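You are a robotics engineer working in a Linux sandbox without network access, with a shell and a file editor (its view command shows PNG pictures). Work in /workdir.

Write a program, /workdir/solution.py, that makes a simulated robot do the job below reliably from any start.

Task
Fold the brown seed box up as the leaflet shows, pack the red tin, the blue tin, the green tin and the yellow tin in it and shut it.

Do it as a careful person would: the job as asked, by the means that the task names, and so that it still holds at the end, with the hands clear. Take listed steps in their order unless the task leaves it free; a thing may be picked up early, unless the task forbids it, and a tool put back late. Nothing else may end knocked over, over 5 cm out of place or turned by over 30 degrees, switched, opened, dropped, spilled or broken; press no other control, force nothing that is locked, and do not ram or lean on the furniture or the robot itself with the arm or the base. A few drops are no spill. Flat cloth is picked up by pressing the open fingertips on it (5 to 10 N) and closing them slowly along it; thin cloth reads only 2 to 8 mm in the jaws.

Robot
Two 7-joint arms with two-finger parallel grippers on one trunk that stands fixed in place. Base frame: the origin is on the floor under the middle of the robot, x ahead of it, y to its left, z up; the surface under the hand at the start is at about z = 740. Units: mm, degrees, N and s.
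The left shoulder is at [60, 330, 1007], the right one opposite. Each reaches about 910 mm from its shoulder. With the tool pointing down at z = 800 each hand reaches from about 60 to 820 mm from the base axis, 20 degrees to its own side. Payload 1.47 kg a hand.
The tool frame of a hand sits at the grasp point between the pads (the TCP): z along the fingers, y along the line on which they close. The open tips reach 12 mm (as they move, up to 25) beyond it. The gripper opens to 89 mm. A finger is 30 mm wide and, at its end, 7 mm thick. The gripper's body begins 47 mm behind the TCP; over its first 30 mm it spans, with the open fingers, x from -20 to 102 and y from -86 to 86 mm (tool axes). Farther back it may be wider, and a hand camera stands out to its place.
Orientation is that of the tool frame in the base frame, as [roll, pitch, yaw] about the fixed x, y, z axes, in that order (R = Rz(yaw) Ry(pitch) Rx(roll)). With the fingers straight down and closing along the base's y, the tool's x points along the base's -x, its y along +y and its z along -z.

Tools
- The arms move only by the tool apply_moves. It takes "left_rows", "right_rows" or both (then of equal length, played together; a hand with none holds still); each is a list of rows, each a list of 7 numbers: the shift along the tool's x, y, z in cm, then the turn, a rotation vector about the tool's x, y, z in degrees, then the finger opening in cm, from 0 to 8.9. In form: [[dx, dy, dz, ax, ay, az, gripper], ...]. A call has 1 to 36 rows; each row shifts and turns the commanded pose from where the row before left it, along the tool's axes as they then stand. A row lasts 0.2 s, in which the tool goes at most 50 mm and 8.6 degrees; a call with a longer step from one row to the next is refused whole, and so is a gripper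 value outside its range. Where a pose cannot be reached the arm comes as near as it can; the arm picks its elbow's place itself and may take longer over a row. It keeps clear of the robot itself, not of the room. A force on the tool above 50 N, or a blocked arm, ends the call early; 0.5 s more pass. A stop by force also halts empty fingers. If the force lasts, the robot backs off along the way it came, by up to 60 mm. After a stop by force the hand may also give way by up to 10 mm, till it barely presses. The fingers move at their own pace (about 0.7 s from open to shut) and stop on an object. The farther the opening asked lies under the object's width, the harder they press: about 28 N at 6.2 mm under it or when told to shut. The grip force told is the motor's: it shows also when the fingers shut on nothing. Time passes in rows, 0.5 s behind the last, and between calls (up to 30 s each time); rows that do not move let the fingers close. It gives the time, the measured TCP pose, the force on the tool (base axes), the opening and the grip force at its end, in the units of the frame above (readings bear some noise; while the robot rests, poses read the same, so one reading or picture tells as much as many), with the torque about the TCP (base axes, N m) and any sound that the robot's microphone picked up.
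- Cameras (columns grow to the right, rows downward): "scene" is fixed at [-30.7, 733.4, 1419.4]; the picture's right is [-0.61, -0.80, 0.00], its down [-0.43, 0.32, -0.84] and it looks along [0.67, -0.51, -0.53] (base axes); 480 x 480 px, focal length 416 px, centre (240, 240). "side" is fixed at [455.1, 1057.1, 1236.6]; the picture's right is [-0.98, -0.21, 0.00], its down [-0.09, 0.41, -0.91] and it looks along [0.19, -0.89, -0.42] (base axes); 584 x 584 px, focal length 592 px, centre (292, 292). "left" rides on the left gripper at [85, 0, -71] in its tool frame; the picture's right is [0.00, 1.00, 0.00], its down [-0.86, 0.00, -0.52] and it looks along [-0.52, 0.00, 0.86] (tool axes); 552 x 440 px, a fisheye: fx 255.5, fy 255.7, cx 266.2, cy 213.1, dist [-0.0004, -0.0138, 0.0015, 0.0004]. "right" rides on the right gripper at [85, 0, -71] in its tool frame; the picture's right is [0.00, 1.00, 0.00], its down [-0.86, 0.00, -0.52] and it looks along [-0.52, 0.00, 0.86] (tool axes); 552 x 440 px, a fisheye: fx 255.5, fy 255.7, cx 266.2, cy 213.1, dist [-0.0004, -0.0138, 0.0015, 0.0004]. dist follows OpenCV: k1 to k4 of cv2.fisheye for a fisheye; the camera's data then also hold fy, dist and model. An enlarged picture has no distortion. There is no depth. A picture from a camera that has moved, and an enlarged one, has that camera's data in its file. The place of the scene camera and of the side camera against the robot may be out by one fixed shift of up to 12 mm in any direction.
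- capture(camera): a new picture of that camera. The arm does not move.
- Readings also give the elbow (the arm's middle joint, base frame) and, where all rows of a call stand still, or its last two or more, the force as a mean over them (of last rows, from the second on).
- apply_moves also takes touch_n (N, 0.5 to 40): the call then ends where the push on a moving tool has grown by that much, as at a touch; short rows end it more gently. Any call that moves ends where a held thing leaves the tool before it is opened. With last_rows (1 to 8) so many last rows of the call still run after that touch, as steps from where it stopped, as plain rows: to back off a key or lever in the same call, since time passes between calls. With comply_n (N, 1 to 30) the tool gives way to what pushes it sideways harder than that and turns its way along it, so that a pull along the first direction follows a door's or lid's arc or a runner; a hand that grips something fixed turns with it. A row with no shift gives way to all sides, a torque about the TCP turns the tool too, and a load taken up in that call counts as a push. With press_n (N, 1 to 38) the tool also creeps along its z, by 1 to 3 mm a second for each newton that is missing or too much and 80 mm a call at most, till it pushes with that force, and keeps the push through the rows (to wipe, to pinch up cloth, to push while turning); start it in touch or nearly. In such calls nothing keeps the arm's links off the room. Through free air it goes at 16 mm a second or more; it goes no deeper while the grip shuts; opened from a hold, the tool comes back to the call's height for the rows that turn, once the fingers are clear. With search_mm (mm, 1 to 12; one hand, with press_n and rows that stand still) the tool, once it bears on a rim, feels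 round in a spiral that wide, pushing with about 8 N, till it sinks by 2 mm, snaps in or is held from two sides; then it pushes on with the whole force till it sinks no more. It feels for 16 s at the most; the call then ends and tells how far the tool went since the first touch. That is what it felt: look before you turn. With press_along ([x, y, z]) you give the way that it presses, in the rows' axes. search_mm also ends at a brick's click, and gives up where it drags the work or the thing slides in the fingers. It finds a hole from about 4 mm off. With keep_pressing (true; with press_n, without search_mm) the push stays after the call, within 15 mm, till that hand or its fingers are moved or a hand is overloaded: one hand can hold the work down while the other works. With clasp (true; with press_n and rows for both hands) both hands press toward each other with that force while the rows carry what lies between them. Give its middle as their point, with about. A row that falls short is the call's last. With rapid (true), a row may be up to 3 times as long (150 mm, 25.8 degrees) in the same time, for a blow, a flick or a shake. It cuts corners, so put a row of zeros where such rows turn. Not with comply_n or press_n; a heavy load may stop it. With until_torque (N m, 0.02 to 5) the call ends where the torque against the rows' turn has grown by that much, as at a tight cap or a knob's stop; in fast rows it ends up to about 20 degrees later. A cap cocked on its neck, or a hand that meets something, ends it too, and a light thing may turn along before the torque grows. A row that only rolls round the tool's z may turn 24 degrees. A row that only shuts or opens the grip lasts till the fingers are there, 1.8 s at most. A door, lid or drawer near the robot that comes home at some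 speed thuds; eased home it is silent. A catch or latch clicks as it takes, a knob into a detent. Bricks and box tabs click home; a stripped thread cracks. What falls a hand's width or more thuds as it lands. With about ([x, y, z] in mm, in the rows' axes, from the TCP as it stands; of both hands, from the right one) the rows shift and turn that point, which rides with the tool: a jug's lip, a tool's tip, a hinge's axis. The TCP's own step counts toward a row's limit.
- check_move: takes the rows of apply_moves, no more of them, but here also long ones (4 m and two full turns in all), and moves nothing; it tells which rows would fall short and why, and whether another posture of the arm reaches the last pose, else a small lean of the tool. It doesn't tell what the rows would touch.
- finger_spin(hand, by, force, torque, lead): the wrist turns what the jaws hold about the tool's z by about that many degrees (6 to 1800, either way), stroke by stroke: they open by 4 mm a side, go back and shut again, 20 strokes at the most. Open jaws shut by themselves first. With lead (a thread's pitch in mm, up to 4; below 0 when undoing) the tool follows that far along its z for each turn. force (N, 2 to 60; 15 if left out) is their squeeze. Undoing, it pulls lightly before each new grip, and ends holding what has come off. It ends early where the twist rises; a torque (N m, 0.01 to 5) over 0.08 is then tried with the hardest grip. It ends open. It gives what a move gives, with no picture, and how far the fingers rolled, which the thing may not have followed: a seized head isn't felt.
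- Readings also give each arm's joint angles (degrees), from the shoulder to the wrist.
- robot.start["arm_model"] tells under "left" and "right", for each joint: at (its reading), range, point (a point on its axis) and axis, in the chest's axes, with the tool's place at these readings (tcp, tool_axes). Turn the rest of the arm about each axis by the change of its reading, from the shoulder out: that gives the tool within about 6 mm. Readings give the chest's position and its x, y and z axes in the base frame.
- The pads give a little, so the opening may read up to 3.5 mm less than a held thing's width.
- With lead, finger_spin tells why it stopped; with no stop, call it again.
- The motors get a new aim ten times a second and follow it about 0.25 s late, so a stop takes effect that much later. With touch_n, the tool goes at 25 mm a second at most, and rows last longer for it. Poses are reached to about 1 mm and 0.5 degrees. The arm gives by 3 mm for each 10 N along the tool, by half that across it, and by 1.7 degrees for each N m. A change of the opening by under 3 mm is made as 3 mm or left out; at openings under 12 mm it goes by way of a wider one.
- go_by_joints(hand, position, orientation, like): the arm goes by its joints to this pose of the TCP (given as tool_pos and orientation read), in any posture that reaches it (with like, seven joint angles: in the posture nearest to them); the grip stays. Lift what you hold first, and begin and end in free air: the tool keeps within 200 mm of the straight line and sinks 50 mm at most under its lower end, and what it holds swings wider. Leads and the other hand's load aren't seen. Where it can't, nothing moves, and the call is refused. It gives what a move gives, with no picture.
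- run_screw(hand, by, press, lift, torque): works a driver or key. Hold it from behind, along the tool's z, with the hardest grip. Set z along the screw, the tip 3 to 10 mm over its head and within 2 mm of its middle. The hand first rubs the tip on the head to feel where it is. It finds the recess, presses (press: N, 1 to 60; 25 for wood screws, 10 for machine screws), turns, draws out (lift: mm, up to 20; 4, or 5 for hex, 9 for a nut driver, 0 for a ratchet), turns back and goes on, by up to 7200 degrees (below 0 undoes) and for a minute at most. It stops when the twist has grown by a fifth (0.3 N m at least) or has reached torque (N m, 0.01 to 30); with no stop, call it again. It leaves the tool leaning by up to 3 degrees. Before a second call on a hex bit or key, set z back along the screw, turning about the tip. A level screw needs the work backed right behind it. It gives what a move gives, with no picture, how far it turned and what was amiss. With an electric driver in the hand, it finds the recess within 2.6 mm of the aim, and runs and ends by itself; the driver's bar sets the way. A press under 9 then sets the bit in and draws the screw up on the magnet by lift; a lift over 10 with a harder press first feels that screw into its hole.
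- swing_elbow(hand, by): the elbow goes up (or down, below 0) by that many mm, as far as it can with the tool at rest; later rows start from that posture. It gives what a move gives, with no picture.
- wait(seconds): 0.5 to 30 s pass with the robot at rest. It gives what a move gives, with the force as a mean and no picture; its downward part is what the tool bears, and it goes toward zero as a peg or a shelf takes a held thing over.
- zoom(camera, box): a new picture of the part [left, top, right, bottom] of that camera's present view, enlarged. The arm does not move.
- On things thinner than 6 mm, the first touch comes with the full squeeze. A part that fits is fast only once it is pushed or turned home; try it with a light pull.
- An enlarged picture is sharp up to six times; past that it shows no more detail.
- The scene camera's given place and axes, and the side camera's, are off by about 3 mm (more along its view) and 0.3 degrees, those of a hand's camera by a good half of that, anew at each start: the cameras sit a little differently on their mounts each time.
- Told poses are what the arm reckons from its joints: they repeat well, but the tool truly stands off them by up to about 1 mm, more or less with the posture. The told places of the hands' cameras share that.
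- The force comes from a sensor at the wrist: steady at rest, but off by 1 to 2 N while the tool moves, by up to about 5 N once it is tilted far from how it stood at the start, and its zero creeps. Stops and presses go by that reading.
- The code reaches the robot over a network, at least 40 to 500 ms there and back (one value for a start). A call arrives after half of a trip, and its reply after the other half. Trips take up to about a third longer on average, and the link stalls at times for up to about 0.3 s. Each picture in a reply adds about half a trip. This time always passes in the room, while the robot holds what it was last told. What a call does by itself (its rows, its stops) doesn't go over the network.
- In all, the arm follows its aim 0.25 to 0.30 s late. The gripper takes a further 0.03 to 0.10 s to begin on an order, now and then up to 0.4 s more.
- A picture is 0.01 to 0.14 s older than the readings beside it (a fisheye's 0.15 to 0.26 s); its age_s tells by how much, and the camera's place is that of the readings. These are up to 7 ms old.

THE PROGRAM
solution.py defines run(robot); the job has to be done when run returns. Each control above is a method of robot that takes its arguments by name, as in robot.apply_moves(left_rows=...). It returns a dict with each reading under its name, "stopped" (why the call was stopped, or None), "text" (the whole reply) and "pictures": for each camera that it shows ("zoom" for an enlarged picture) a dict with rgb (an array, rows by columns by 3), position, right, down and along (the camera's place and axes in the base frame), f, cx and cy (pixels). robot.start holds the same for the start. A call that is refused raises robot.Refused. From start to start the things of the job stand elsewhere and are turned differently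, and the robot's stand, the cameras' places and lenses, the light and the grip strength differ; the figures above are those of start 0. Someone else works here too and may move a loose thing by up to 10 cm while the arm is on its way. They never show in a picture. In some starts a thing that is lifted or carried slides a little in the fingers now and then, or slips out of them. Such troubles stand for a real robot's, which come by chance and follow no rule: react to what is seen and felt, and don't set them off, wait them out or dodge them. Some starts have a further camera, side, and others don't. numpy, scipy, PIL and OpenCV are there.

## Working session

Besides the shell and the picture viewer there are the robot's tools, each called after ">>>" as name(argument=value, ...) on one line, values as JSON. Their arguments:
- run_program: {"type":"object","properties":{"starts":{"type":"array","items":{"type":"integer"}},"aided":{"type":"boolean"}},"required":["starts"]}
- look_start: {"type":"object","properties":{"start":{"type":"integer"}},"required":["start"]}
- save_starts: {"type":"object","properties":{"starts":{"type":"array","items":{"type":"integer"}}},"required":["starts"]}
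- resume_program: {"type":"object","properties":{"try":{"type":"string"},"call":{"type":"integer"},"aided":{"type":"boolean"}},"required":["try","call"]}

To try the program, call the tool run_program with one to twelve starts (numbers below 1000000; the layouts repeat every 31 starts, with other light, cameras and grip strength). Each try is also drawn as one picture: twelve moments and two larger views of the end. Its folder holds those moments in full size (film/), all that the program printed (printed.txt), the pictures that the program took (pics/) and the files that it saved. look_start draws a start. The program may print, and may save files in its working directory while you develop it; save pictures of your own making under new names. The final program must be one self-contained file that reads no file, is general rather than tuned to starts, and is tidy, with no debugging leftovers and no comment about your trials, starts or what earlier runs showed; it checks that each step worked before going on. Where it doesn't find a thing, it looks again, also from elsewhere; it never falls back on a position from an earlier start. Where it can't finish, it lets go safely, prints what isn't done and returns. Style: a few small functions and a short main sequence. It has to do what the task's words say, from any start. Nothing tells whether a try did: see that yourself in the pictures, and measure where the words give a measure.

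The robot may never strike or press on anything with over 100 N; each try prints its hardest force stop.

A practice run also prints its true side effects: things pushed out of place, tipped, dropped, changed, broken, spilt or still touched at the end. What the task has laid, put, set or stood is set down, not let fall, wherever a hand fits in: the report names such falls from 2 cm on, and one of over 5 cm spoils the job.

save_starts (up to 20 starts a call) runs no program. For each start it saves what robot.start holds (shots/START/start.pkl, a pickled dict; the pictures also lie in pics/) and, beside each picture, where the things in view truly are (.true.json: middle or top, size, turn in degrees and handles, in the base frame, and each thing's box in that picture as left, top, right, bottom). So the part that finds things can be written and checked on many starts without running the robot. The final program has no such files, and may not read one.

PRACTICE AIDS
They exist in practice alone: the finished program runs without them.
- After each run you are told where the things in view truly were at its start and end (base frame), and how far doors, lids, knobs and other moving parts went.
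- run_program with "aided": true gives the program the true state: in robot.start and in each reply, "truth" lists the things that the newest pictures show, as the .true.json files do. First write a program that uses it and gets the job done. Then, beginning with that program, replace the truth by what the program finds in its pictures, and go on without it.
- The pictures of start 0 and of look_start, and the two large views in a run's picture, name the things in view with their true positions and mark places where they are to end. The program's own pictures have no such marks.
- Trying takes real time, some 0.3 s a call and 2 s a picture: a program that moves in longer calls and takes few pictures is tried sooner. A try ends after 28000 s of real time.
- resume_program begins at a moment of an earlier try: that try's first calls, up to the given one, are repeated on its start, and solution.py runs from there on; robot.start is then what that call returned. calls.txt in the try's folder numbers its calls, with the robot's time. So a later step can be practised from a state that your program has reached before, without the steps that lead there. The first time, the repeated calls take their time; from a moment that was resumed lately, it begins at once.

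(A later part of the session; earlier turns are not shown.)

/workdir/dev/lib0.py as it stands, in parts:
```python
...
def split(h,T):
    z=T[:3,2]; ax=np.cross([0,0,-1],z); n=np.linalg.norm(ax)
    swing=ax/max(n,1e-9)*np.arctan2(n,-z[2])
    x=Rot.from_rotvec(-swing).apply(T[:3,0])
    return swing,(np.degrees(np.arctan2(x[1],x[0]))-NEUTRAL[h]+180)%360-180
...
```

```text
truly, at the end (base frame, mm): brown seed box middle [543.0, 174.0, 741.0], turned 90.0 degrees; tin middle [574.0, 209.0, 755.0], turned -171.0 degrees; brown seed box inside top [542.0, 174.0, 743.0], turned 90.0 degrees; tin middle [515.0, 209.0, 755.0], turned -163.0 degrees; tin middle [571.0, 140.0, 755.0], turned -153.0 degrees; tin middle [514.0, 139.0, 755.0], turned -145.0 degrees; brown seed box right lid wing middle [542.0, 251.0, 767.0], turned to 87.7 degrees (shut 90.0, open 0.0); brown seed box left lid wing middle [541.0, 96.0, 767.0], turned to 87.8 degrees (shut 90.0, open 0.0); brown seed box right side middle [544.0, 255.0, 763.0], turned to 90.9 degrees (shut 90.0, open 0.0); brown seed box left side middle [543.0, 93.0, 763.0], turned to 91.6 degrees (shut 90.0, open 0.0); brown seed box right back ear middle [471.0, 231.0, 762.0], turned to 90.5 degrees (shut 90.0, open 0.0); brown seed box left back ear middle [472.0, 117.0, 762.0], turned to 95.2 degrees (shut 90.0, open 0.0); brown seed box left front ear middle [617.0, 120.0, 762.0], turned to 89.6 degrees (shut 90.0, open 0.0); brown seed box right front ear middle [617.0, 227.0, 763.0], turned to 89.6 degrees (shut 90.0, open 0.0); brown seed box lid middle [539.0, 174.0, 784.0], turned to 90.0 degrees (shut 90.0, open 0.0); brown seed box wall top middle [617.0, 173.0, 785.0], turned to 83.7 degrees (shut 90.0, open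 0.0)
truly, parts that move: brown seed box left side turns from 90 (shut) to 0 (open) degrees: 0 at the start, 0 to 159 on the way, 91.6 at the end; brown seed box left front ear turns from 90 (shut) to 0 (open) degrees: -0 at the start, -73.6 to 154.9 on the way, 89.6 at the end; brown seed box front wall turns from 90 (shut) to 0 (open) degrees: -0 at the start, -1 to 90.6 on the way, 89.3 at the end; brown seed box left back ear turns from 90 (shut) to 0 (open) degrees: 0 at the start, -73.5 to 166.1 on the way, 95.2 at the end; brown seed box wall top turns from 90 (shut) to 0 (open) degrees: -0 at the start, -0 to 90.1 on the way, 83.7 at the end; brown seed box inner wall turns from 90 (shut) to 0 (open) degrees: 0 at the start, 0 to 109.1 on the way, 95.3 at the end; brown seed box back wall turns from 90 (shut) to 0 (open) degrees: -0 at the start, -0.9 to 90.6 on the way, 90.6 at the end; brown seed box right side turns from 90 (shut) to 0 (open) degrees: 0 at the start, 0 to 158.1 on the way, 90.9 at the end
The box is folded, packed and shut.

start 148: the program ran to its end; ended at 804 s after 377 calls; force stops 0; side effects: none; picture: runs/060_start148/film.png
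truly, at the start (base frame, mm): brown seed box middle [602.0, 269.0, 741.0], turned 3.0 degrees; tin middle [642.0, -146.0, 758.0], turned 1.0 degrees; brown seed box inside top [602.0, 271.0, 743.0], turned 3.0 degrees; tin middle [724.0, -128.0, 758.0], turned 10.0 degrees; tin middle [624.0, -64.0, 758.0], turned 19.0 degrees; tin middle [706.0, -45.0, 758.0], turned 28.0 degrees; brown seed box left side middle [499.0, 263.0, 741.0], turned to 0.0 degrees (shut 90.0, open 0.0); brown seed box left front ear middle [506.0, 163.0, 741.0], turned to -0.0 degrees (shut 90.0, open 0.0); brown seed box left back ear middle [494.0, 361.0, 741.0], turned to 0.0 degrees (shut 90.0, open 0.0); tin board middle [674.0, -96.0, 745.0], turned 13.0 degrees; brown seed box front wall middle [608.0, 171.0, 741.0], turned to -0.0 degrees (shut 90.0, open 0.0); brown seed box wall top middle [610.0, 147.0, 741.0], turned to -0.0 degrees (shut 90.0, open 0.0); brown seed box back wall middle [597.0, 368.0, 741.0], turned to -0.0 degrees (shut 90.0, open 0.0); brown seed box inner wall middle [611.0, 122.0, 741.0], turned to 0.0 degrees (shut 90.0, open 0.0); brown seed box left lid wing middle [498.0, 458.0, 741.0], turned to 0.0 degrees (shut 90.0, open 0.0); brown seed box lid middle [591.0, 460.0, 741.0], turned to 0.0 degrees (shut 90.0, open 0.0)
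truly, at the end (base frame, mm): brown seed box middle [544.0, 171.0, 741.0], turned 90.0 degrees; tin middle [571.0, 206.0, 755.0], turned 2.0 degrees; brown seed box inside top [542.0, 171.0, 743.0], turned 90.0 degrees; tin middle [514.0, 205.0, 755.0], turned 9.0 degrees; tin middle [573.0, 138.0, 755.0], turned 19.0 degrees; tin middle [516.0, 137.0, 755.0], turned 27.0 degrees; brown seed box left lid wing middle [542.0, 93.0, 767.0], turned to 87.8 degrees (shut 90.0, open 0.0); brown seed box right lid wing middle [542.0, 248.0, 767.0], turned to 87.7 degrees (shut 90.0, open 0.0); brown seed box left side middle [544.0, 90.0, 763.0], turned to 91.5 degrees (shut 90.0, open 0.0); brown seed box right side middle [544.0, 252.0, 763.0], turned to 90.9 degrees (shut 90.0, open 0.0); brown seed box left back ear middle [472.0, 114.0, 762.0], turned to 94.6 degrees (shut 90.0, open 0.0); brown seed box right back ear middle [471.0, 228.0, 763.0], turned to 91.0 degrees (shut 90.0, open 0.0); brown seed box left front ear middle [617.0, 117.0, 762.0], turned to 89.6 degrees (shut 90.0, open 0.0); brown seed box right front ear middle [618.0, 225.0, 763.0], turned to 89.6 degrees (shut 90.0, open 0.0); brown seed box lid middle [539.0, 171.0, 783.0], turned to 90.2 degrees (shut 90.0, open 0.0); brown seed box wall top middle [617.0, 170.0, 785.0], turned to 83.7 degrees (shut 90.0, open 0.0)
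truly, parts that move: brown seed box left side turns from 90 (shut) to 0 (open) degrees: 0 at the start, 0 to 159.3 on the way, 91.5 at the end; brown seed box left front ear turns from 90 (shut) to 0 (open) degrees: -0 at the start, -74.6 to 153.3 on the way, 89.6 at the end; brown seed box left back ear turns from 90 (shut) to 0 (open) degrees: 0 at the start, -74.5 to 165.1 on the way, 94.6 at the end; brown seed box front wall turns from 90 (shut) to 0 (open) degrees: -0 at the start, -1.1 to 90.6 on the way, 89.3 at the end; brown seed box wall top turns from 90 (shut) to 0 (open) degrees: -0 at the start, -0 to 85.9 on the way, 83.7 at the end; brown seed box back wall turns from 90 (shut) to 0 (open) degrees: -0 at the start, -0 to 90.6 on the way, 90.6 at the end; brown seed box inner wall turns from 90 (shut) to 0 (open) degrees: 0 at the start, 0 to 109.1 on the way, 95.3 at the end; brown seed box left lid wing turns from 90 (shut) to 0 (open) degrees: 0 at the start, 0 to 120.4 on the way, 87.8 at the end
The box is folded, packed and shut.

start 149: the program ran to its end; ended at 771 s after 366 calls; force stops 0; side effects: none; picture: runs/060_start149/film.png
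truly, at the start (base frame, mm): brown seed box middle [520.0, 141.0, 741.0], turned -5.0 degrees; tin middle [440.0, -237.0, 758.0], turned -10.0 degrees; brown seed box inside top [520.0, 143.0, 743.0], turned -5.0 degrees; tin middle [524.0, -234.0, 758.0], turned -1.0 degrees; tin middle [438.0, -153.0, 758.0], turned 8.0 degrees; tin middle [522.0, -151.0, 758.0], turned 17.0 degrees; brown seed box left side middle [418.0, 149.0, 741.0], turned to 0.0 degrees (shut 90.0, open 0.0); brown seed box left front ear middle [409.0, 49.0, 741.0], turned to -0.0 degrees (shut 90.0, open 0.0); brown seed box left back ear middle [426.0, 247.0, 741.0], turned to 0.0 degrees (shut 90.0, open 0.0); brown seed box front wall middle [512.0, 43.0, 741.0], turned to -0.0 degrees (shut 90.0, open 0.0); brown seed box back wall middle [529.0, 239.0, 741.0], turned to -0.0 degrees (shut 90.0, open 0.0); brown seed box wall top middle [510.0, 18.0, 741.0], turned to -0.0 degrees (shut 90.0, open 0.0); brown seed box inner wall middle [508.0, -6.0, 741.0], turned to 0.0 degrees (shut 90.0, open 0.0); brown seed box right side middle [623.0, 132.0, 741.0], turned to 0.0 degrees (shut 90.0, open 0.0); brown seed box left lid wing middle [443.0, 342.0, 741.0], turned to 0.0 degrees (shut 90.0, open 0.0); tin board middle [481.0, -194.0, 745.0], turned 2.0 degrees
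truly, at the end (base frame, mm): brown seed box middle [548.0, 172.0, 741.0], turned 91.0 degrees; tin middle [577.0, 206.0, 755.0], turned -9.0 degrees; brown seed box inside top [546.0, 172.0, 743.0], turned 91.0 degrees; tin middle [520.0, 207.0, 755.0], turned -1.0 degrees; tin middle [578.0, 138.0, 755.0], turned 8.0 degrees; tin middle [520.0, 137.0, 755.0], turned 17.0 degrees; brown seed box left lid wing middle [546.0, 94.0, 765.0], turned to 87.7 degrees (shut 90.0, open 0.0); brown seed box left side middle [549.0, 91.0, 763.0], turned to 91.5 degrees (shut 90.0, open 0.0); brown seed box right lid wing middle [544.0, 250.0, 765.0], turned to 87.7 degrees (shut 90.0, open 0.0); brown seed box right side middle [547.0, 253.0, 763.0], turned to 91.1 degrees (shut 90.0, open 0.0); brown seed box left back ear middle [477.0, 114.0, 762.0], turned to 95.3 degrees (shut 90.0, open 0.0); brown seed box right back ear middle [475.0, 228.0, 762.0], turned to 91.8 degrees (shut 90.0, open 0.0); brown seed box left front ear middle [622.0, 119.0, 762.0], turned to 89.6 degrees (shut 90.0, open 0.0); brown seed box right front ear middle [621.0, 227.0, 762.0], turned to 89.6 degrees (shut 90.0, open 0.0); brown seed box lid middle [543.0, 172.0, 781.0], turned to 91.9 degrees (shut 90.0, open 0.0); brown seed box wall top middle [621.0, 173.0, 785.0], turned to 84.3 degrees (shut 90.0, open 0.0)
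truly, parts that move: brown seed box left side turns from 90 (shut) to 0 (open) degrees: 0 at the start, 0 to 159 on the way, 91.5 at the end; brown seed box left front ear turns from 90 (shut) to 0 (open) degrees: -0 at the start, -73.6 to 156.4 on the way, 89.6 at the end; brown seed box left back ear turns from 90 (shut) to 0 (open) degrees: 0 at the start, -73.6 to 166.9 on the way, 95.3 at the end; brown seed box front wall turns from 90 (shut) to 0 (open) degrees: -0 at the start, -1 to 90.6 on the way, 89.3 at the end; brown seed box back wall turns from 90 (shut) to 0 (open) degrees: -0 at the start, -0 to 90.7 on the way, 90.7 at the end; brown seed box wall top turns from 90 (shut) to 0 (open) degrees: -0 at the start, -0 to 85.2 on the way, 84.3 at the end; brown seed box inner wall turns from 90 (shut) to 0 (open) degrees: 0 at the start, 0 to 108.5 on the way, 94.7 at the end; brown seed box right side turns from 90 (shut) to 0 (open) degrees: 0 at the start, 0 to 158.4 on the way, 91.1 at the end
The box is folded, packed and shut.

start 150: the program ran to its end; ended at 806 s after 398 calls; force stops 0; side effects: none; picture: runs/060_start150/film.png
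truly, at the start (base frame, mm): brown seed box middle [620.0, 179.0, 741.0], turned 15.0 degrees; tin middle [461.0, -109.0, 758.0], turned -31.0 degrees; brown seed box inside top [620.0, 181.0, 743.0], turned 15.0 degrees; tin middle [540.0, -136.0, 758.0], turned -22.0 degrees; tin middle [488.0, -29.0, 758.0], turned -13.0 degrees; tin middle [568.0, -57.0, 758.0], turned -4.0 degrees; tin board middle [514.0, -83.0, 745.0], turned -19.0 degrees; brown seed box left back ear middle [496.0, 247.0, 741.0], turned to 0.0 degrees (shut 90.0, open 0.0); brown seed box left lid wing middle [480.0, 343.0, 741.0], turned to 0.0 degrees (shut 90.0, open 0.0); brown seed box left side middle [520.0, 153.0, 741.0], turned to 0.0 degrees (shut 90.0, open 0.0); brown seed box left front ear middle [546.0, 56.0, 741.0], turned to -0.0 degrees (shut 90.0, open 0.0); brown seed box back wall middle [595.0, 274.0, 741.0], turned to -0.0 degrees (shut 90.0, open 0.0); brown seed box lid middle [571.0, 364.0, 741.0], turned to 0.0 degrees (shut 90.0, open 0.0); brown seed box inner wall middle [658.0, 36.0, 741.0], turned to 0.0 degrees (shut 90.0, open 0.0); brown seed box lid flap middle [549.0, 450.0, 741.0], turned to 0.0 degrees (shut 90.0, open 0.0); brown seed box wall top middle [652.0, 60.0, 741.0], turned to -0.0 degrees (shut 90.0, open 0.0)
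truly, at the end (base frame, mm): brown seed box middle [544.0, 170.0, 741.0], turned 91.0 degrees; tin middle [572.0, 204.0, 755.0], turned -31.0 degrees; brown seed box inside top [542.0, 170.0, 743.0], turned 91.0 degrees; tin middle [515.0, 203.0, 755.0], turned -22.0 degrees; tin middle [572.0, 136.0, 755.0], turned -12.0 degrees; tin middle [516.0, 136.0, 755.0], turned -4.0 degrees; brown seed box left lid wing middle [542.0, 92.0, 766.0], turned to 87.8 degrees (shut 90.0, open 0.0); brown seed box left side middle [544.0, 89.0, 763.0], turned to 91.4 degrees (shut 90.0, open 0.0); brown seed box right lid wing middle [541.0, 248.0, 766.0], turned to 87.7 degrees (shut 90.0, open 0.0); brown seed box right side middle [543.0, 251.0, 763.0], turned to 90.8 degrees (shut 90.0, open 0.0); brown seed box left back ear middle [473.0, 113.0, 762.0], turned to 94.9 degrees (shut 90.0, open 0.0); brown seed box right back ear middle [471.0, 226.0, 763.0], turned to 91.8 degrees (shut 90.0, open 0.0); brown seed box left front ear middle [617.0, 117.0, 762.0], turned to 89.6 degrees (shut 90.0, open 0.0); brown seed box right front ear middle [616.0, 225.0, 763.0], turned to 89.6 degrees (shut 90.0, open 0.0); brown seed box lid middle [539.0, 170.0, 782.0], turned to 91.1 degrees (shut 90.0, open 0.0); brown seed box wall top middle [617.0, 171.0, 785.0], turned to 83.7 degrees (shut 90.0, open 0.0)
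truly, parts that move: brown seed box left back ear turns from 90 (shut) to 0 (open) degrees: 0 at the start, -75 to 165.5 on the way, 94.9 at the end; brown seed box left lid wing turns from 90 (shut) to 0 (open) degrees: 0 at the start, 0 to 118.6 on the way, 87.8 at the end; brown seed box left side turns from 90 (shut) to 0 (open) degrees: 0 at the start, 0 to 159.5 on the way, 91.4 at the end; brown seed box left front ear turns from 90 (shut) to 0 (open) degrees: -0 at the start, -75.1 to 156.2 on the way, 89.6 at the end; brown seed box back wall turns from 90 (shut) to 0 (open) degrees: -0 at the start, -0.8 to 90.7 on the way, 90.7 at the end; brown seed box lid turns from 90 (shut) to 0 (open) degrees: 0 at the start, -2.1 to 91.1 on the way, 91.1 at the end; brown seed box inner wall turns from 90 (shut) to 0 (open) degrees: 0 at the start, 0 to 109.1 on the way, 95.3 at the end; brown seed box lid flap turns from 90 (shut) to 0 (open) degrees: 0 at the start, 0 to 152 on the way, 90.5 at the end
The box is folded, packed and shut.

start 151: the program ran to its end; ended at 876 s after 456 calls; force stops 0; side effects: none; picture: runs/060_start151/film.png
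truly, at the start (base frame, mm): brown seed box middle [593.0, 133.0, 741.0], turned -32.0 degrees; tin middle [611.0, -92.0, 758.0], turned -174.0 degrees; brown seed box inside top [594.0, 134.0, 743.0], turned -32.0 degrees; tin middle [531.0, -118.0, 758.0], turned -165.0 degrees; tin middle [636.0, -172.0, 758.0], turned -156.0 degrees; tin middle [556.0, -198.0, 758.0], turned -147.0 degrees; tin board middle [584.0, -145.0, 745.0], turned -162.0 degrees; brown seed box right front ear middle [627.0, -7.0, 741.0], turned to -0.0 degrees (shut 90.0, open 0.0); brown seed box inner wall middle [515.0, 8.0, 741.0], turned to 0.0 degrees (shut 90.0, open 0.0); brown seed box left front ear middle [453.0, 103.0, 741.0], turned to -0.0 degrees (shut 90.0, open 0.0); brown seed box wall top middle [528.0, 29.0, 741.0], turned to -0.0 degrees (shut 90.0, open 0.0); brown seed box left side middle [506.0, 188.0, 741.0], turned to 0.0 degrees (shut 90.0, open 0.0); brown seed box front wall middle [541.0, 50.0, 741.0], turned to -0.0 degrees (shut 90.0, open 0.0); brown seed box left back ear middle [558.0, 270.0, 741.0], turned to 0.0 degrees (shut 90.0, open 0.0); brown seed box right side middle [681.0, 78.0, 741.0], turned to 0.0 degrees (shut 90.0, open 0.0); brown seed box back wall middle [646.0, 216.0, 741.0], turned to -0.0 degrees (shut 90.0, open 0.0)
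truly, at the end (base frame, mm): brown seed box middle [546.0, 171.0, 741.0], turned 91.0 degrees; tin middle [576.0, 206.0, 755.0], turned -173.0 degrees; brown seed box inside top [544.0, 171.0, 743.0], turned 91.0 degrees; tin middle [518.0, 205.0, 755.0], turned -4.0 degrees; tin middle [573.0, 138.0, 755.0], turned -155.0 degrees; tin middle [517.0, 137.0, 755.0], turned -147.0 degrees; brown seed box left lid wing middle [544.0, 93.0, 766.0], turned to 87.8 degrees (shut 90.0, open 0.0); brown seed box left side middle [546.0, 90.0, 763.0], turned to 91.5 degrees (shut 90.0, open 0.0); brown seed box right lid wing middle [543.0, 248.0, 766.0], turned to 87.6 degrees (shut 90.0, open 0.0); brown seed box right side middle [545.0, 252.0, 763.0], turned to 90.7 degrees (shut 90.0, open 0.0); brown seed box left back ear middle [474.0, 113.0, 762.0], turned to 92.5 degrees (shut 90.0, open 0.0); brown seed box right back ear middle [473.0, 227.0, 763.0], turned to 93.1 degrees (shut 90.0, open 0.0); brown seed box left front ear middle [620.0, 118.0, 762.0], turned to 89.6 degrees (shut 90.0, open 0.0); brown seed box right front ear middle [618.0, 226.0, 763.0], turned to 89.6 degrees (shut 90.0, open 0.0); brown seed box lid middle [541.0, 171.0, 782.0], turned to 91.0 degrees (shut 90.0, open 0.0); brown seed box wall top middle [619.0, 172.0, 785.0], turned to 83.3 degrees (shut 90.0, open 0.0)
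truly, parts that move: brown seed box right front ear turns from 90 (shut) to 0 (open) degrees: -0 at the start, -71.8 to 156.6 on the way, 89.6 at the end; brown seed box inner wall turns from 90 (shut) to 0 (open) degrees: 0 at the start, 0 to 109.2 on the way, 95.6 at the end; brown seed box left front ear turns from 90 (shut) to 0 (open) degrees: -0 at the start, -70.7 to 154.5 on the way, 89.6 at the end; brown seed box wall top turns from 90 (shut) to 0 (open) degrees: -0 at the start, -0 to 83.5 on the way, 83.3 at the end; brown seed box left side turns from 90 (shut) to 0 (open) degrees: 0 at the start, 0 to 158.1 on the way, 91.5 at the end; brown seed box front wall turns from 90 (shut) to 0 (open) degrees: -0 at the start, -0.9 to 90.6 on the way, 89.4 at the end; brown seed box left back ear turns from 90 (shut) to 0 (open) degrees: 0 at the start, -70.6 to 161.4 on the way, 92.5 at the end; brown seed box right side turns from 90 (shut) to 0 (open) degrees: 0 at the start, 0 to 158.5 on the way, 90.7 at the end
Trouble: stopped in row 12 (right hand): the held thing left the tool; the commanded pose is now the measured one
The box is folded, packed and shut.

start 152: the program ran to its end; ended at 769 s after 370 calls; force stops 0; side effects: none; picture: runs/060_start152/film.png
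truly, at the start (base frame, mm): brown seed box middle [596.0, 137.0, 741.0], turned -78.0 degrees; tin middle [644.0, -185.0, 758.0], turned 76.0 degrees; brown seed box inside top [598.0, 138.0, 743.0], turned -78.0 degrees; tin middle [647.0, -101.0, 758.0], turned 85.0 degrees; tin middle [561.0, -182.0, 758.0], turned 94.0 degrees; tin middle [563.0, -99.0, 758.0], turned 103.0 degrees; brown seed box left front ear middle [476.0, 216.0, 741.0], turned to -0.0 degrees (shut 90.0, open 0.0); brown seed box wall top middle [476.0, 111.0, 741.0], turned to -0.0 degrees (shut 90.0, open 0.0); brown seed box inner wall middle [452.0, 106.0, 741.0], turned to 0.0 degrees (shut 90.0, open 0.0); brown seed box front wall middle [500.0, 116.0, 741.0], turned to -0.0 degrees (shut 90.0, open 0.0); brown seed box left side middle [574.0, 238.0, 741.0], turned to 0.0 degrees (shut 90.0, open 0.0); brown seed box right front ear middle [520.0, 15.0, 741.0], turned to -0.0 degrees (shut 90.0, open 0.0); brown seed box left back ear middle [670.0, 259.0, 741.0], turned to 0.0 degrees (shut 90.0, open 0.0); tin board middle [604.0, -142.0, 745.0], turned 88.0 degrees; brown seed box right side middle [618.0, 37.0, 741.0], turned to 0.0 degrees (shut 90.0, open 0.0); brown seed box back wall middle [692.0, 158.0, 741.0], turned to -0.0 degrees (shut 90.0, open 0.0)
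truly, at the end (base frame, mm): brown seed box middle [542.0, 171.0, 741.0], turned 91.0 degrees; tin middle [574.0, 205.0, 755.0], turned 76.0 degrees; brown seed box inside top [540.0, 171.0, 743.0], turned 91.0 degrees; tin middle [513.0, 206.0, 755.0], turned 86.0 degrees; tin middle [572.0, 137.0, 755.0], turned 95.0 degrees; tin middle [515.0, 138.0, 755.0], turned 103.0 degrees; brown seed box left lid wing middle [541.0, 94.0, 767.0], turned to 87.8 degrees (shut 90.0, open 0.0); brown seed box right lid wing middle [539.0, 249.0, 767.0], turned to 87.7 degrees (shut 90.0, open 0.0); brown seed box left side middle [543.0, 90.0, 763.0], turned to 91.4 degrees (shut 90.0, open 0.0); brown seed box right side middle [541.0, 253.0, 763.0], turned to 91.0 degrees (shut 90.0, open 0.0); brown seed box left back ear middle [470.0, 114.0, 762.0], turned to 92.5 degrees (shut 90.0, open 0.0); brown seed box right back ear middle [470.0, 228.0, 762.0], turned to 93.3 degrees (shut 90.0, open 0.0); brown seed box right front ear middle [615.0, 226.0, 763.0], turned to 89.6 degrees (shut 90.0, open 0.0); brown seed box left front ear middle [616.0, 118.0, 762.0], turned to 89.6 degrees (shut 90.0, open 0.0); brown seed box lid middle [538.0, 171.0, 783.0], turned to 90.7 degrees (shut 90.0, open 0.0); brown seed box wall top middle [616.0, 172.0, 785.0], turned to 83.4 degrees (shut 90.0, open 0.0)
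truly, parts that move: brown seed box left front ear turns from 90 (shut) to 0 (open) degrees: -0 at the start, -72.7 to 155 on the way, 89.6 at the end; brown seed box wall top turns from 90 (shut) to 0 (open) degrees: -0 at the start, -0 to 89.3 on the way, 83.4 at the end; brown seed box inner wall turns from 90 (shut) to 0 (open) degrees: 0 at the start, 0 to 109.2 on the way, 95.6 at the end; brown seed box front wall turns from 90 (shut) to 0 (open) degrees: -0 at the start, -1 to 90.6 on the way, 89.4 at the end; brown seed box left side turns from 90 (shut) to 0 (open) degrees: 0 at the start, 0 to 158.7 on the way, 91.4 at the end; brown seed box right front ear turns from 90 (shut) to 0 (open) degrees: -0 at the start, -74 to 156.1 on the way, 89.6 at the end; brown seed box left back ear turns from 90 (shut) to 0 (open) degrees: 0 at the start, -72.6 to 161.3 on the way, 92.5 at the end; brown seed box right side turns from 90 (shut) to 0 (open) degrees: 0 at the start, 0 to 159.2 on the way, 91 at the end
The box is folded, packed and shut.

start 154: the program ran to its end; ended at 795 s after 380 calls; force stops 0; side effects: none; picture: runs/060_start154/film.png
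truly, at the start (base frame, mm): brown seed box middle [528.0, 259.0, 741.0], turned 14.0 degrees; tin middle [572.0, -153.0, 758.0], turned 122.0 degrees; brown seed box inside top [527.0, 261.0, 743.0], turned 14.0 degrees; tin middle [513.0, -93.0, 758.0], turned 131.0 degrees; tin middle [512.0, -212.0, 758.0], turned 140.0 degrees; tin middle [453.0, -152.0, 758.0], turned 149.0 degrees; brown seed box left side middle [427.0, 235.0, 741.0], turned to 0.0 degrees (shut 90.0, open 0.0); brown seed box left front ear middle [451.0, 138.0, 741.0], turned to -0.0 degrees (shut 90.0, open 0.0); brown seed box front wall middle [551.0, 164.0, 741.0], turned to -0.0 degrees (shut 90.0, open 0.0); brown seed box wall top middle [557.0, 140.0, 741.0], turned to -0.0 degrees (shut 90.0, open 0.0); brown seed box left back ear middle [405.0, 330.0, 741.0], turned to 0.0 degrees (shut 90.0, open 0.0); brown seed box inner wall middle [562.0, 116.0, 741.0], turned to 0.0 degrees (shut 90.0, open 0.0); brown seed box back wall middle [505.0, 355.0, 741.0], turned to -0.0 degrees (shut 90.0, open 0.0); tin board middle [512.0, -153.0, 745.0], turned 134.0 degrees; brown seed box right side middle [628.0, 283.0, 741.0], turned to 0.0 degrees (shut 90.0, open 0.0); brown seed box right front ear middle [651.0, 186.0, 741.0], turned to -0.0 degrees (shut 90.0, open 0.0)
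truly, at the end (base frame, mm): brown seed box middle [541.0, 173.0, 741.0], turned 90.0 degrees; tin middle [571.0, 207.0, 755.0], turned 123.0 degrees; brown seed box inside top [539.0, 173.0, 743.0], turned 90.0 degrees; tin middle [512.0, 207.0, 755.0], turned 132.0 degrees; tin middle [571.0, 138.0, 755.0], turned 141.0 degrees; tin middle [512.0, 138.0, 755.0], turned 150.0 degrees; brown seed box right lid wing middle [538.0, 250.0, 766.0], turned to 87.7 degrees (shut 90.0, open 0.0); brown seed box left lid wing middle [539.0, 95.0, 766.0], turned to 87.8 degrees (shut 90.0, open 0.0); brown seed box right side middle [540.0, 254.0, 763.0], turned to 91.1 degrees (shut 90.0, open 0.0); brown seed box left side middle [541.0, 92.0, 763.0], turned to 91.5 degrees (shut 90.0, open 0.0); brown seed box left back ear middle [468.0, 116.0, 762.0], turned to 91.9 degrees (shut 90.0, open 0.0); brown seed box right back ear middle [468.0, 229.0, 762.0], turned to 92.6 degrees (shut 90.0, open 0.0); brown seed box right front ear middle [614.0, 227.0, 762.0], turned to 89.6 degrees (shut 90.0, open 0.0); brown seed box left front ear middle [614.0, 119.0, 762.0], turned to 89.6 degrees (shut 90.0, open 0.0); brown seed box lid middle [536.0, 172.0, 783.0], turned to 90.8 degrees (shut 90.0, open 0.0); brown seed box wall top middle [614.0, 173.0, 785.0], turned to 82.7 degrees (shut 90.0, open 0.0)
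truly, parts that move: brown seed box left side turns from 90 (shut) to 0 (open) degrees: 0 at the start, 0 to 159.2 on the way, 91.5 at the end; brown seed box left front ear turns from 90 (shut) to 0 (open) degrees: -0 at the start, -74.3 to 155.1 on the way, 89.6 at the end; brown seed box front wall turns from 90 (shut) to 0 (open) degrees: -0 at the start, -0.9 to 90.6 on the way, 89.4 at the end; brown seed box wall top turns from 90 (shut) to 0 (open) degrees: -0 at the start, -0.1 to 87.7 on the way, 82.7 at the end; brown seed box left back ear turns from 90 (shut) to 0 (open) degrees: 0 at the start, -74.2 to 160.3 on the way, 91.9 at the end; brown seed box inner wall turns from 90 (shut) to 0 (open) degrees: 0 at the start, 0 to 108.5 on the way, 96.2 at the end; brown seed box back wall turns from 90 (shut) to 0 (open) degrees: -0 at the start, -0 to 90.7 on the way, 90.7 at the end; brown seed box right side turns from 90 (shut) to 0 (open) degrees: 0 at the start, 0 to 157.9 on the way, 91.1 at the end
The box is folded, packed and shut.
```

View /workdir/runs/060_start142/film.png

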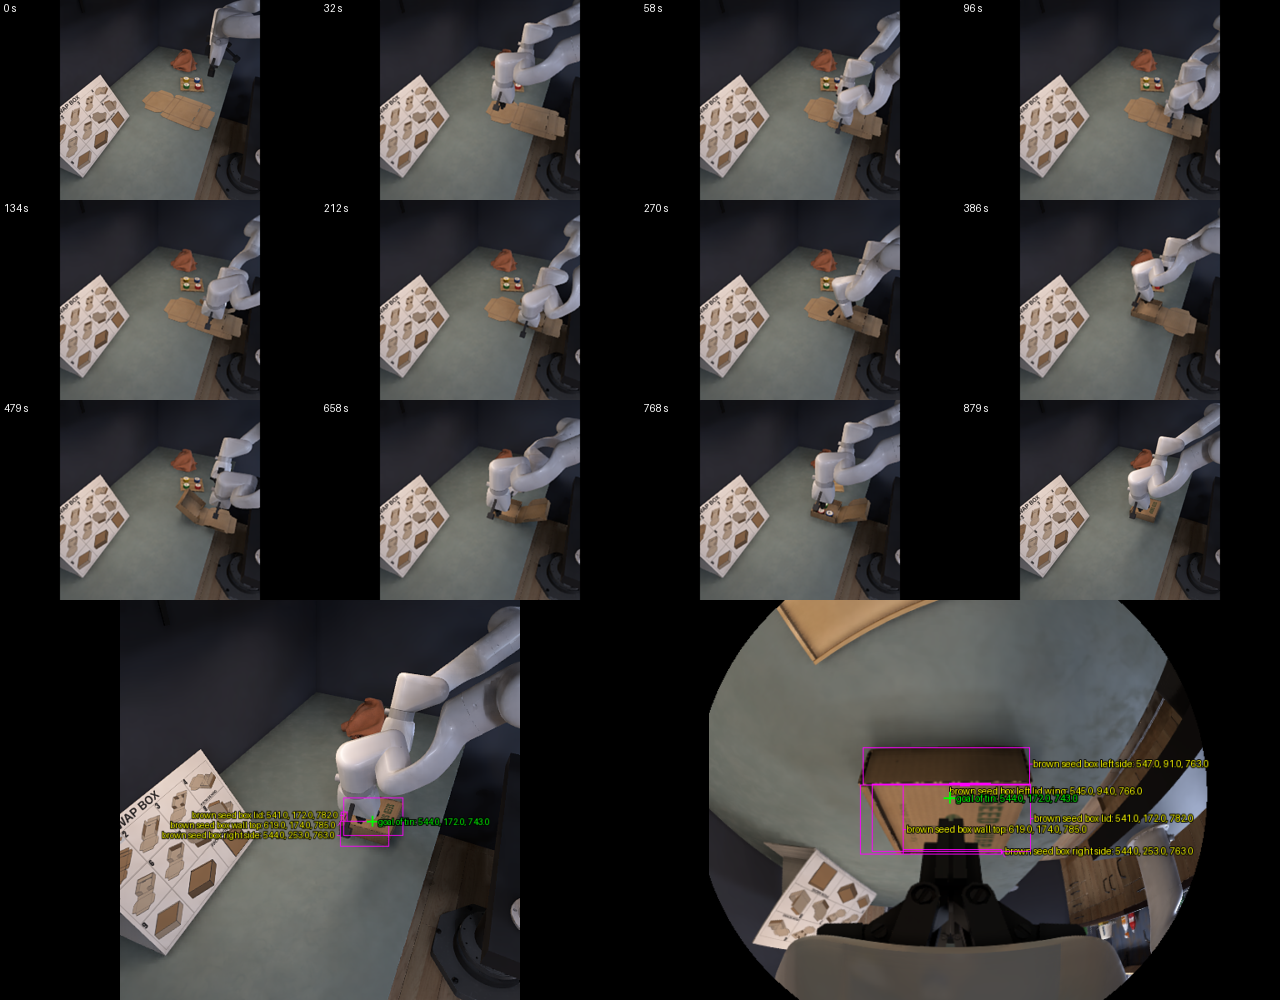

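```bash
cd /workdir; cp solution.py dev/solution_060.py; cp -r src dev/src_060; ls runs/060_start142; cat runs/060_start142/printed.txt; head -3 runs/060_start142/calls.txt | cut -c1-250; grep -n -i "stop\|refus" runs/060_start142/calls.txt | cut -c1-250 | head -30; ls runs/060_start142/pics | wc -l; cat dev/looks.py
```

```text
calls.txt
film
film.png
pics
printed.txt
solution.py
Trouble: the hand finds nothing to press on
Trouble: stopped in row 5 (right hand): the held thing left the tool; the commanded pose is now the measured one
Trouble: a hand cannot get to where it is needed
Trouble: the fingers miss the yellow tin
The box is folded, packed and shut.
1 0.1 s capture
2 0.2 s capture
3 0.3 s capture
202
import sys,pickle,glob,numpy as np,cv2
from PIL import Image
d=sys.argv[1]; lo,hi=int(sys.argv[2]),int(sys.argv[3]); cols=int(sys.argv[4]); w=int(sys.argv[5]); ims=[]
for f in sorted(glob.glob(d+'/*_*.pkl'),key=lambda f:f[-7:]):
    n=int(f[-7:-4])
    if lo<=n<=hi:
        L=pickle.load(open(f,'rb'))
        for v in L['views']:
            im=cv2.resize(v['rgb'][:360],(w,w*360//552),interpolation=cv2.INTER_AREA); cv2.putText(im,f"{n} {v['camera'][0]} {','.join(L.get('creases',()))}",(3,14),0,.5,(255,255,0)); ims.append(im)
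ims+=[ims[0]*0]*(-len(ims)%cols)
Image.fromarray(np.vstack([np.hstack(ims[i:i+cols]) for i in range(0,len(ims),cols)])).save('view/a.png'); print(len(ims))
```

```bash
cd /workdir; cmp solution.py runs/060_start142/solution.py && echo same_as_run; ls view | head -40; echo; ls runs/060_start142/pics | tr '\n' ' ' | cut -c1-3500; echo; ls runs/060_start151/pics | wc -l; awk '{print $1":"$2":"$4}' runs/060_start142/calls.txt | grep -v apply_moves | grep -v wait | tr '\n' ' ' | cut -c1-3000
```

```text
same_as_run
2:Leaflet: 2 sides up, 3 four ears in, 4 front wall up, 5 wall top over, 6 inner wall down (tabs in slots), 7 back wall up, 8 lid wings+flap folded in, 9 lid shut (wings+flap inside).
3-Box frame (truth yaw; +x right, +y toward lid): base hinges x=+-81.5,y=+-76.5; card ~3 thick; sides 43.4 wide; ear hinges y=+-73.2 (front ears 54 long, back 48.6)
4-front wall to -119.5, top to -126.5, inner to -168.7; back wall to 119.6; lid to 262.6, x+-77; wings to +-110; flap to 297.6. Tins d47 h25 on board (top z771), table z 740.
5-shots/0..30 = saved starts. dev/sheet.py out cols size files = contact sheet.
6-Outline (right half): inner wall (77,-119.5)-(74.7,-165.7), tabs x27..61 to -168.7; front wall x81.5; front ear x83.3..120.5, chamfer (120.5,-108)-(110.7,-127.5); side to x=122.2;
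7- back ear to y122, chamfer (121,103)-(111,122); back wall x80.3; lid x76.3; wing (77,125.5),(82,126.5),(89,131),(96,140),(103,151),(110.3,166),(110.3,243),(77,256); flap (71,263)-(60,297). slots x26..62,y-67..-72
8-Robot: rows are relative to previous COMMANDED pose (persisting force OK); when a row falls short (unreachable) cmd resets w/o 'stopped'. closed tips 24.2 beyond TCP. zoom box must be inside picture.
--
a.png
all_left_0.png
all_left_1.png
all_left_2.png
all_right_0.png
all_right_1.png
all_right_2.png
all_scene_0.png
all_scene_1.png
all_scene_2.png
b.png

000_left.json 000_left.png 000_right.json 000_right.png 000_scene.json 000_scene.png 000_side.json 000_side.png 001_left.json 001_left.png 002_right.json 002_right.png 003_scene.json 003_scene.png 010_left.json 010_left.png 011_right.json 011_right.png 021_left.json 021_left.png 022_right.json 022_right.png 031_left.json 031_left.png 032_right.json 032_right.png 042_left.json 042_left.png 043_right.json 043_right.png 046_left.json 046_left.png 047_right.json 047_right.png 051_left.json 051_left.png 052_right.json 052_right.png 054_left.json 054_left.png 055_right.json 055_right.png 065_right.json 065_right.png 079_right.json 079_right.png 083_left.json 083_left.png 084_right.json 084_right.png 094_left.json 094_left.png 105_left.json 105_left.png 114_left.json 114_left.png 125_left.json 125_left.png 132_left.json 132_left.png 133_right.json 133_right.png 142_right.json 142_right.png 151_right.json 151_right.png 162_right.json 162_right.png 174_right.json 174_right.png 205_left.json 205_left.png 206_right.json 206_right.png 216_left.json 216_left.png 217_right.json 217_right.png 226_right.json 226_right.png 236_right.json 236_right.png 240_left.json 240_left.png 241_right.json 241_right.png 250_left.json 250_left.png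 260_left.json 260_left.png 276_left.json 276_left.png 277_right.json 277_right.png 286_right.json 286_right.png 295_right.json 295_right.png 310_right.json 310_right.png 320_left.json 320_left.png 321_right.json 321_right.png 327_left.json 327_left.png 328_right.json 328_right.png 331_right.json 331_right.png 333_right.json 333_right.png 346_left.json 346_left.png 347_right.json 347_right.png 353_left.json 353_left.png 354_right.json 354_right.png 357_right.json 357_right.png 361_right.json 361_right.png 363_right.json 363_right.png 376_left.json 376_left.png 377_right.json 377_right.png 384_left.json 384_left.png 385_right.json 385_right.png 388_right.json 388_right.png 390_right.json 390_right.png 392_right.json 392_right.png 394_right.json 394_right.png 396_right.json 396_right.png 398_right.json 398_right.png 400_right.json 400_right.png 402_right.json 402_right.png 413_left.json 413_left.png 414_right.json 414_right.png 417_right.json 417_right.png 420_right.json 420_right.png 430_left.json 430_left.png 431_right.json 431_right.png 434_right.json 434_right.png 436_right.json 436_right.png 447_left.json 447_left.png 448_right.json 448_right.png 451_right.json 451_right.png 453_right.json 453_right.png 466_left.json 466_left.png 467_right.json 467_right.png 472_left.json 472_left.png 473_right.json 473_right.png 476_right.json 476_right.png 478_right.json 478_right.png 488_left.json 488_left.png 489_right.json 489_right.png 495_left.json 495_left.png 496_right.json 496_right.png 516_left.json 516_left.png 517_right.json 517_right.png 528_left.json 528_left.png 529_right.json 529_right.png 

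196
1:0.1:capture 2:0.2:capture 3:0.3:capture 4:5.6:go_by_joints 5:11.4:go_by_joints 8:13.7:capture 9:13.8:capture 16:32.3:capture 17:32.4:capture 24:47.5:capture 25:47.5:capture 32:63.5:capture 33:63.5:capture 36:67.9:capture 37:67.9:capture 40:72.1:capture 41:72.2:capture 43:73.6:capture 44:73.6:capture 52:82.9:capture 62:120.1:capture 66:125.7:capture 67:125.7:capture 75:135.1:capture 84:170.6:capture 92:188.2:capture 101:210.5:capture 107:221.7:capture 108:221.7:capture 116:232.1:capture 124:249.4:capture 133:271.0:capture 144:298.3:capture 172:357.3:capture 173:357.3:capture 182:383.2:capture 183:383.3:capture 191:393.7:capture 200:420.2:capture 204:426.7:capture 205:426.8:capture 213:439.0:capture 222:459.0:capture 233:483.2:go_by_joints 234:485.1:go_by_joints 237:487.3:capture 238:487.4:capture 247:500.8:capture 255:518.8:capture 268:561.6:capture 278:588.1:capture 279:588.2:capture 281:591.4:go_by_joints 284:595.5:capture 285:595.6:capture 288:599.5:capture 290:600.9:capture 299:617.6:go_by_joints 300:618.4:go_by_joints 303:620.6:capture 304:620.7:capture 306:622.9:go_by_joints 309:627.2:capture 310:627.2:capture 313:629.9:capture 317:633.5:capture 319:635.1:capture 328:648.6:go_by_joints 329:649.6:go_by_joints 332:651.9:capture 333:651.9:capture 335:654.2:go_by_joints 339:660.2:capture 340:660.3:capture 343:663.1:capture 345:664.4:capture 347:666.3:capture 349:667.6:capture 351:669.0:capture 353:671.1:capture 355:675.5:capture 357:676.9:capture 367:695.1:capture 368:695.2:capture 371:699.1:capture 374:702.5:capture 384:722.0:capture 385:722.1:capture 388:726.1:capture 390:728.2:capture 400:746.1:capture 401:746.2:capture 404:750.9:capture 406:753.1:capture 414:768.3:go_by_joints 415:769.3:go_by_joints 418:771.6:capture 419:771.7:capture 421:773.9:go_by_joints 424:778.7:capture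 425:778.8:capture 428:782.7:capture 430:784.2:capture 440:802.3:capture 441:802.4:capture 443:806.4:go_by_joints 446:808.8:capture 447:808.9:capture 466:852.9:capture 467:853.0:capture 478:878.9:capture 479:879.0:capture 
```

View /workdir/runs/060_start151/film.png

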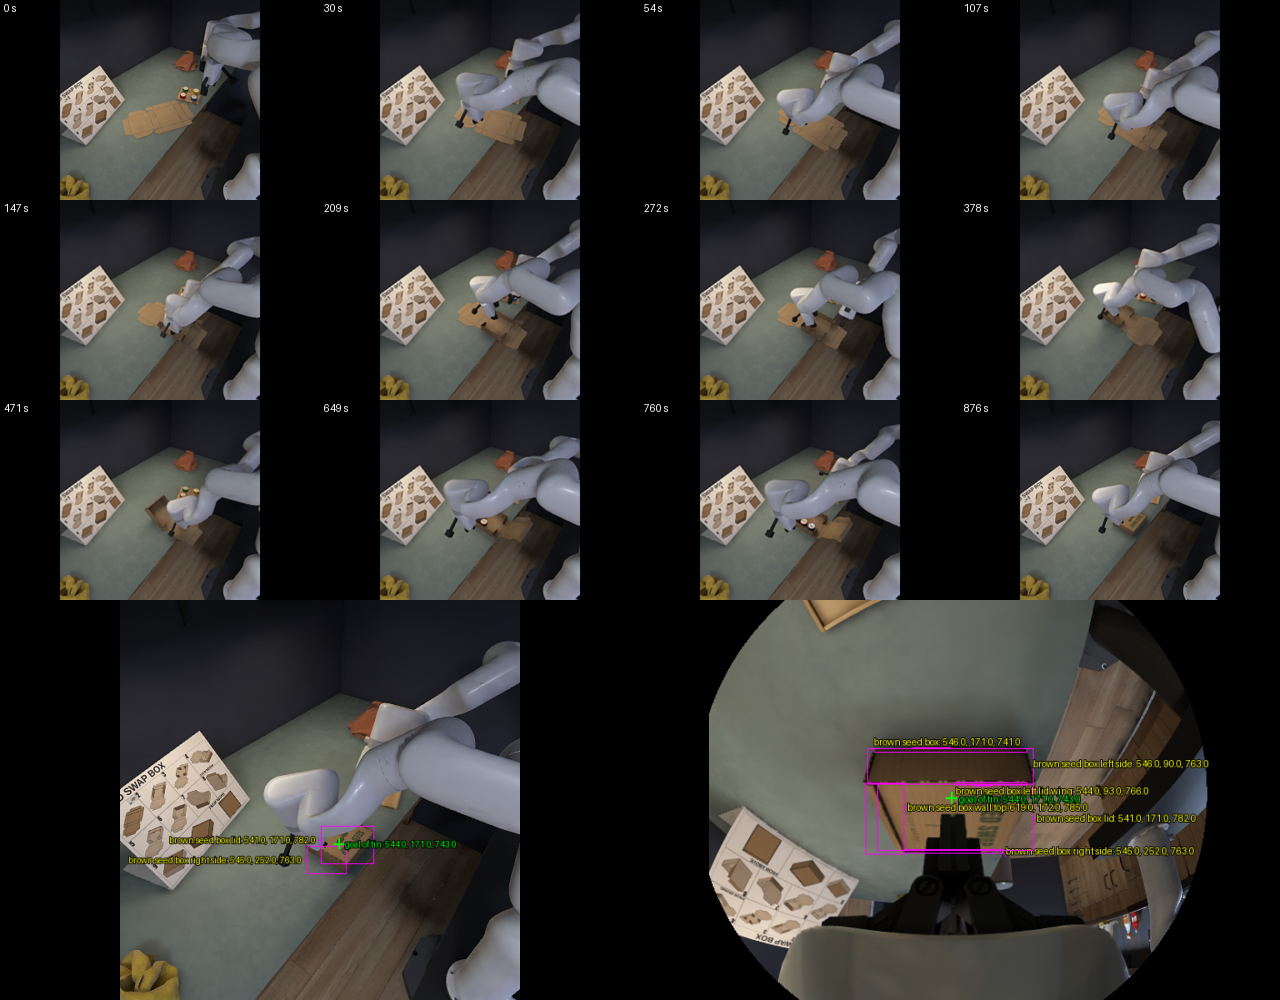

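```bash
cd /workdir && cat > dev/pics.py <<'E'
import sys,glob,numpy as np,cv2
out,cols,w=sys.argv[1],int(sys.argv[2]),int(sys.argv[3]); ims=[]
for spec in sys.argv[4:]:
    d,cam,lo,hi=spec.split(':')
    for f in sorted(glob.glob(f'runs/{d}/pics/*_{cam}.png')):
        n=int(f.split('/')[-1][:3])
        if int(lo)<=n<=int(hi):
            im=cv2.resize(cv2.imread(f)[:360],(w,w*360//552),interpolation=cv2.INTER_AREA); cv2.putText(im,f"{d[-3:]} {f.split('/')[-1][:5]}",(3,14),0,.5,(0,255,255)); ims.append(im)
n=len(ims); ims+=[ims[0]*0]*(-len(ims)%cols)
cv2.imwrite(out,np.vstack([np.hstack(ims[i:i+cols]) for i in range(0,len(ims),cols)])); print(n)
E
python3 dev/pics.py view/p142.png 6 260 060_start142:right:327:489
python3 dev/pics.py view/p151.png 6 260 060_start151:right:330:470
ls runs/060_start141/pics | grep right.png | tail -26 | tr '\n' ' '
python3 dev/pics.py view/p141.png 6 260 060_start141:right:345:405
```

```text
32
32
240_right.png 268_right.png 277_right.png 292_right.png 304_right.png 311_right.png 314_right.png 316_right.png 328_right.png 331_right.png 333_right.png 345_right.png 348_right.png 350_right.png 352_right.png 365_right.png 372_right.png 375_right.png 378_right.png 389_right.png 392_right.png 394_right.png 406_right.png 412_right.png 432_right.png 446_right.png 11
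```

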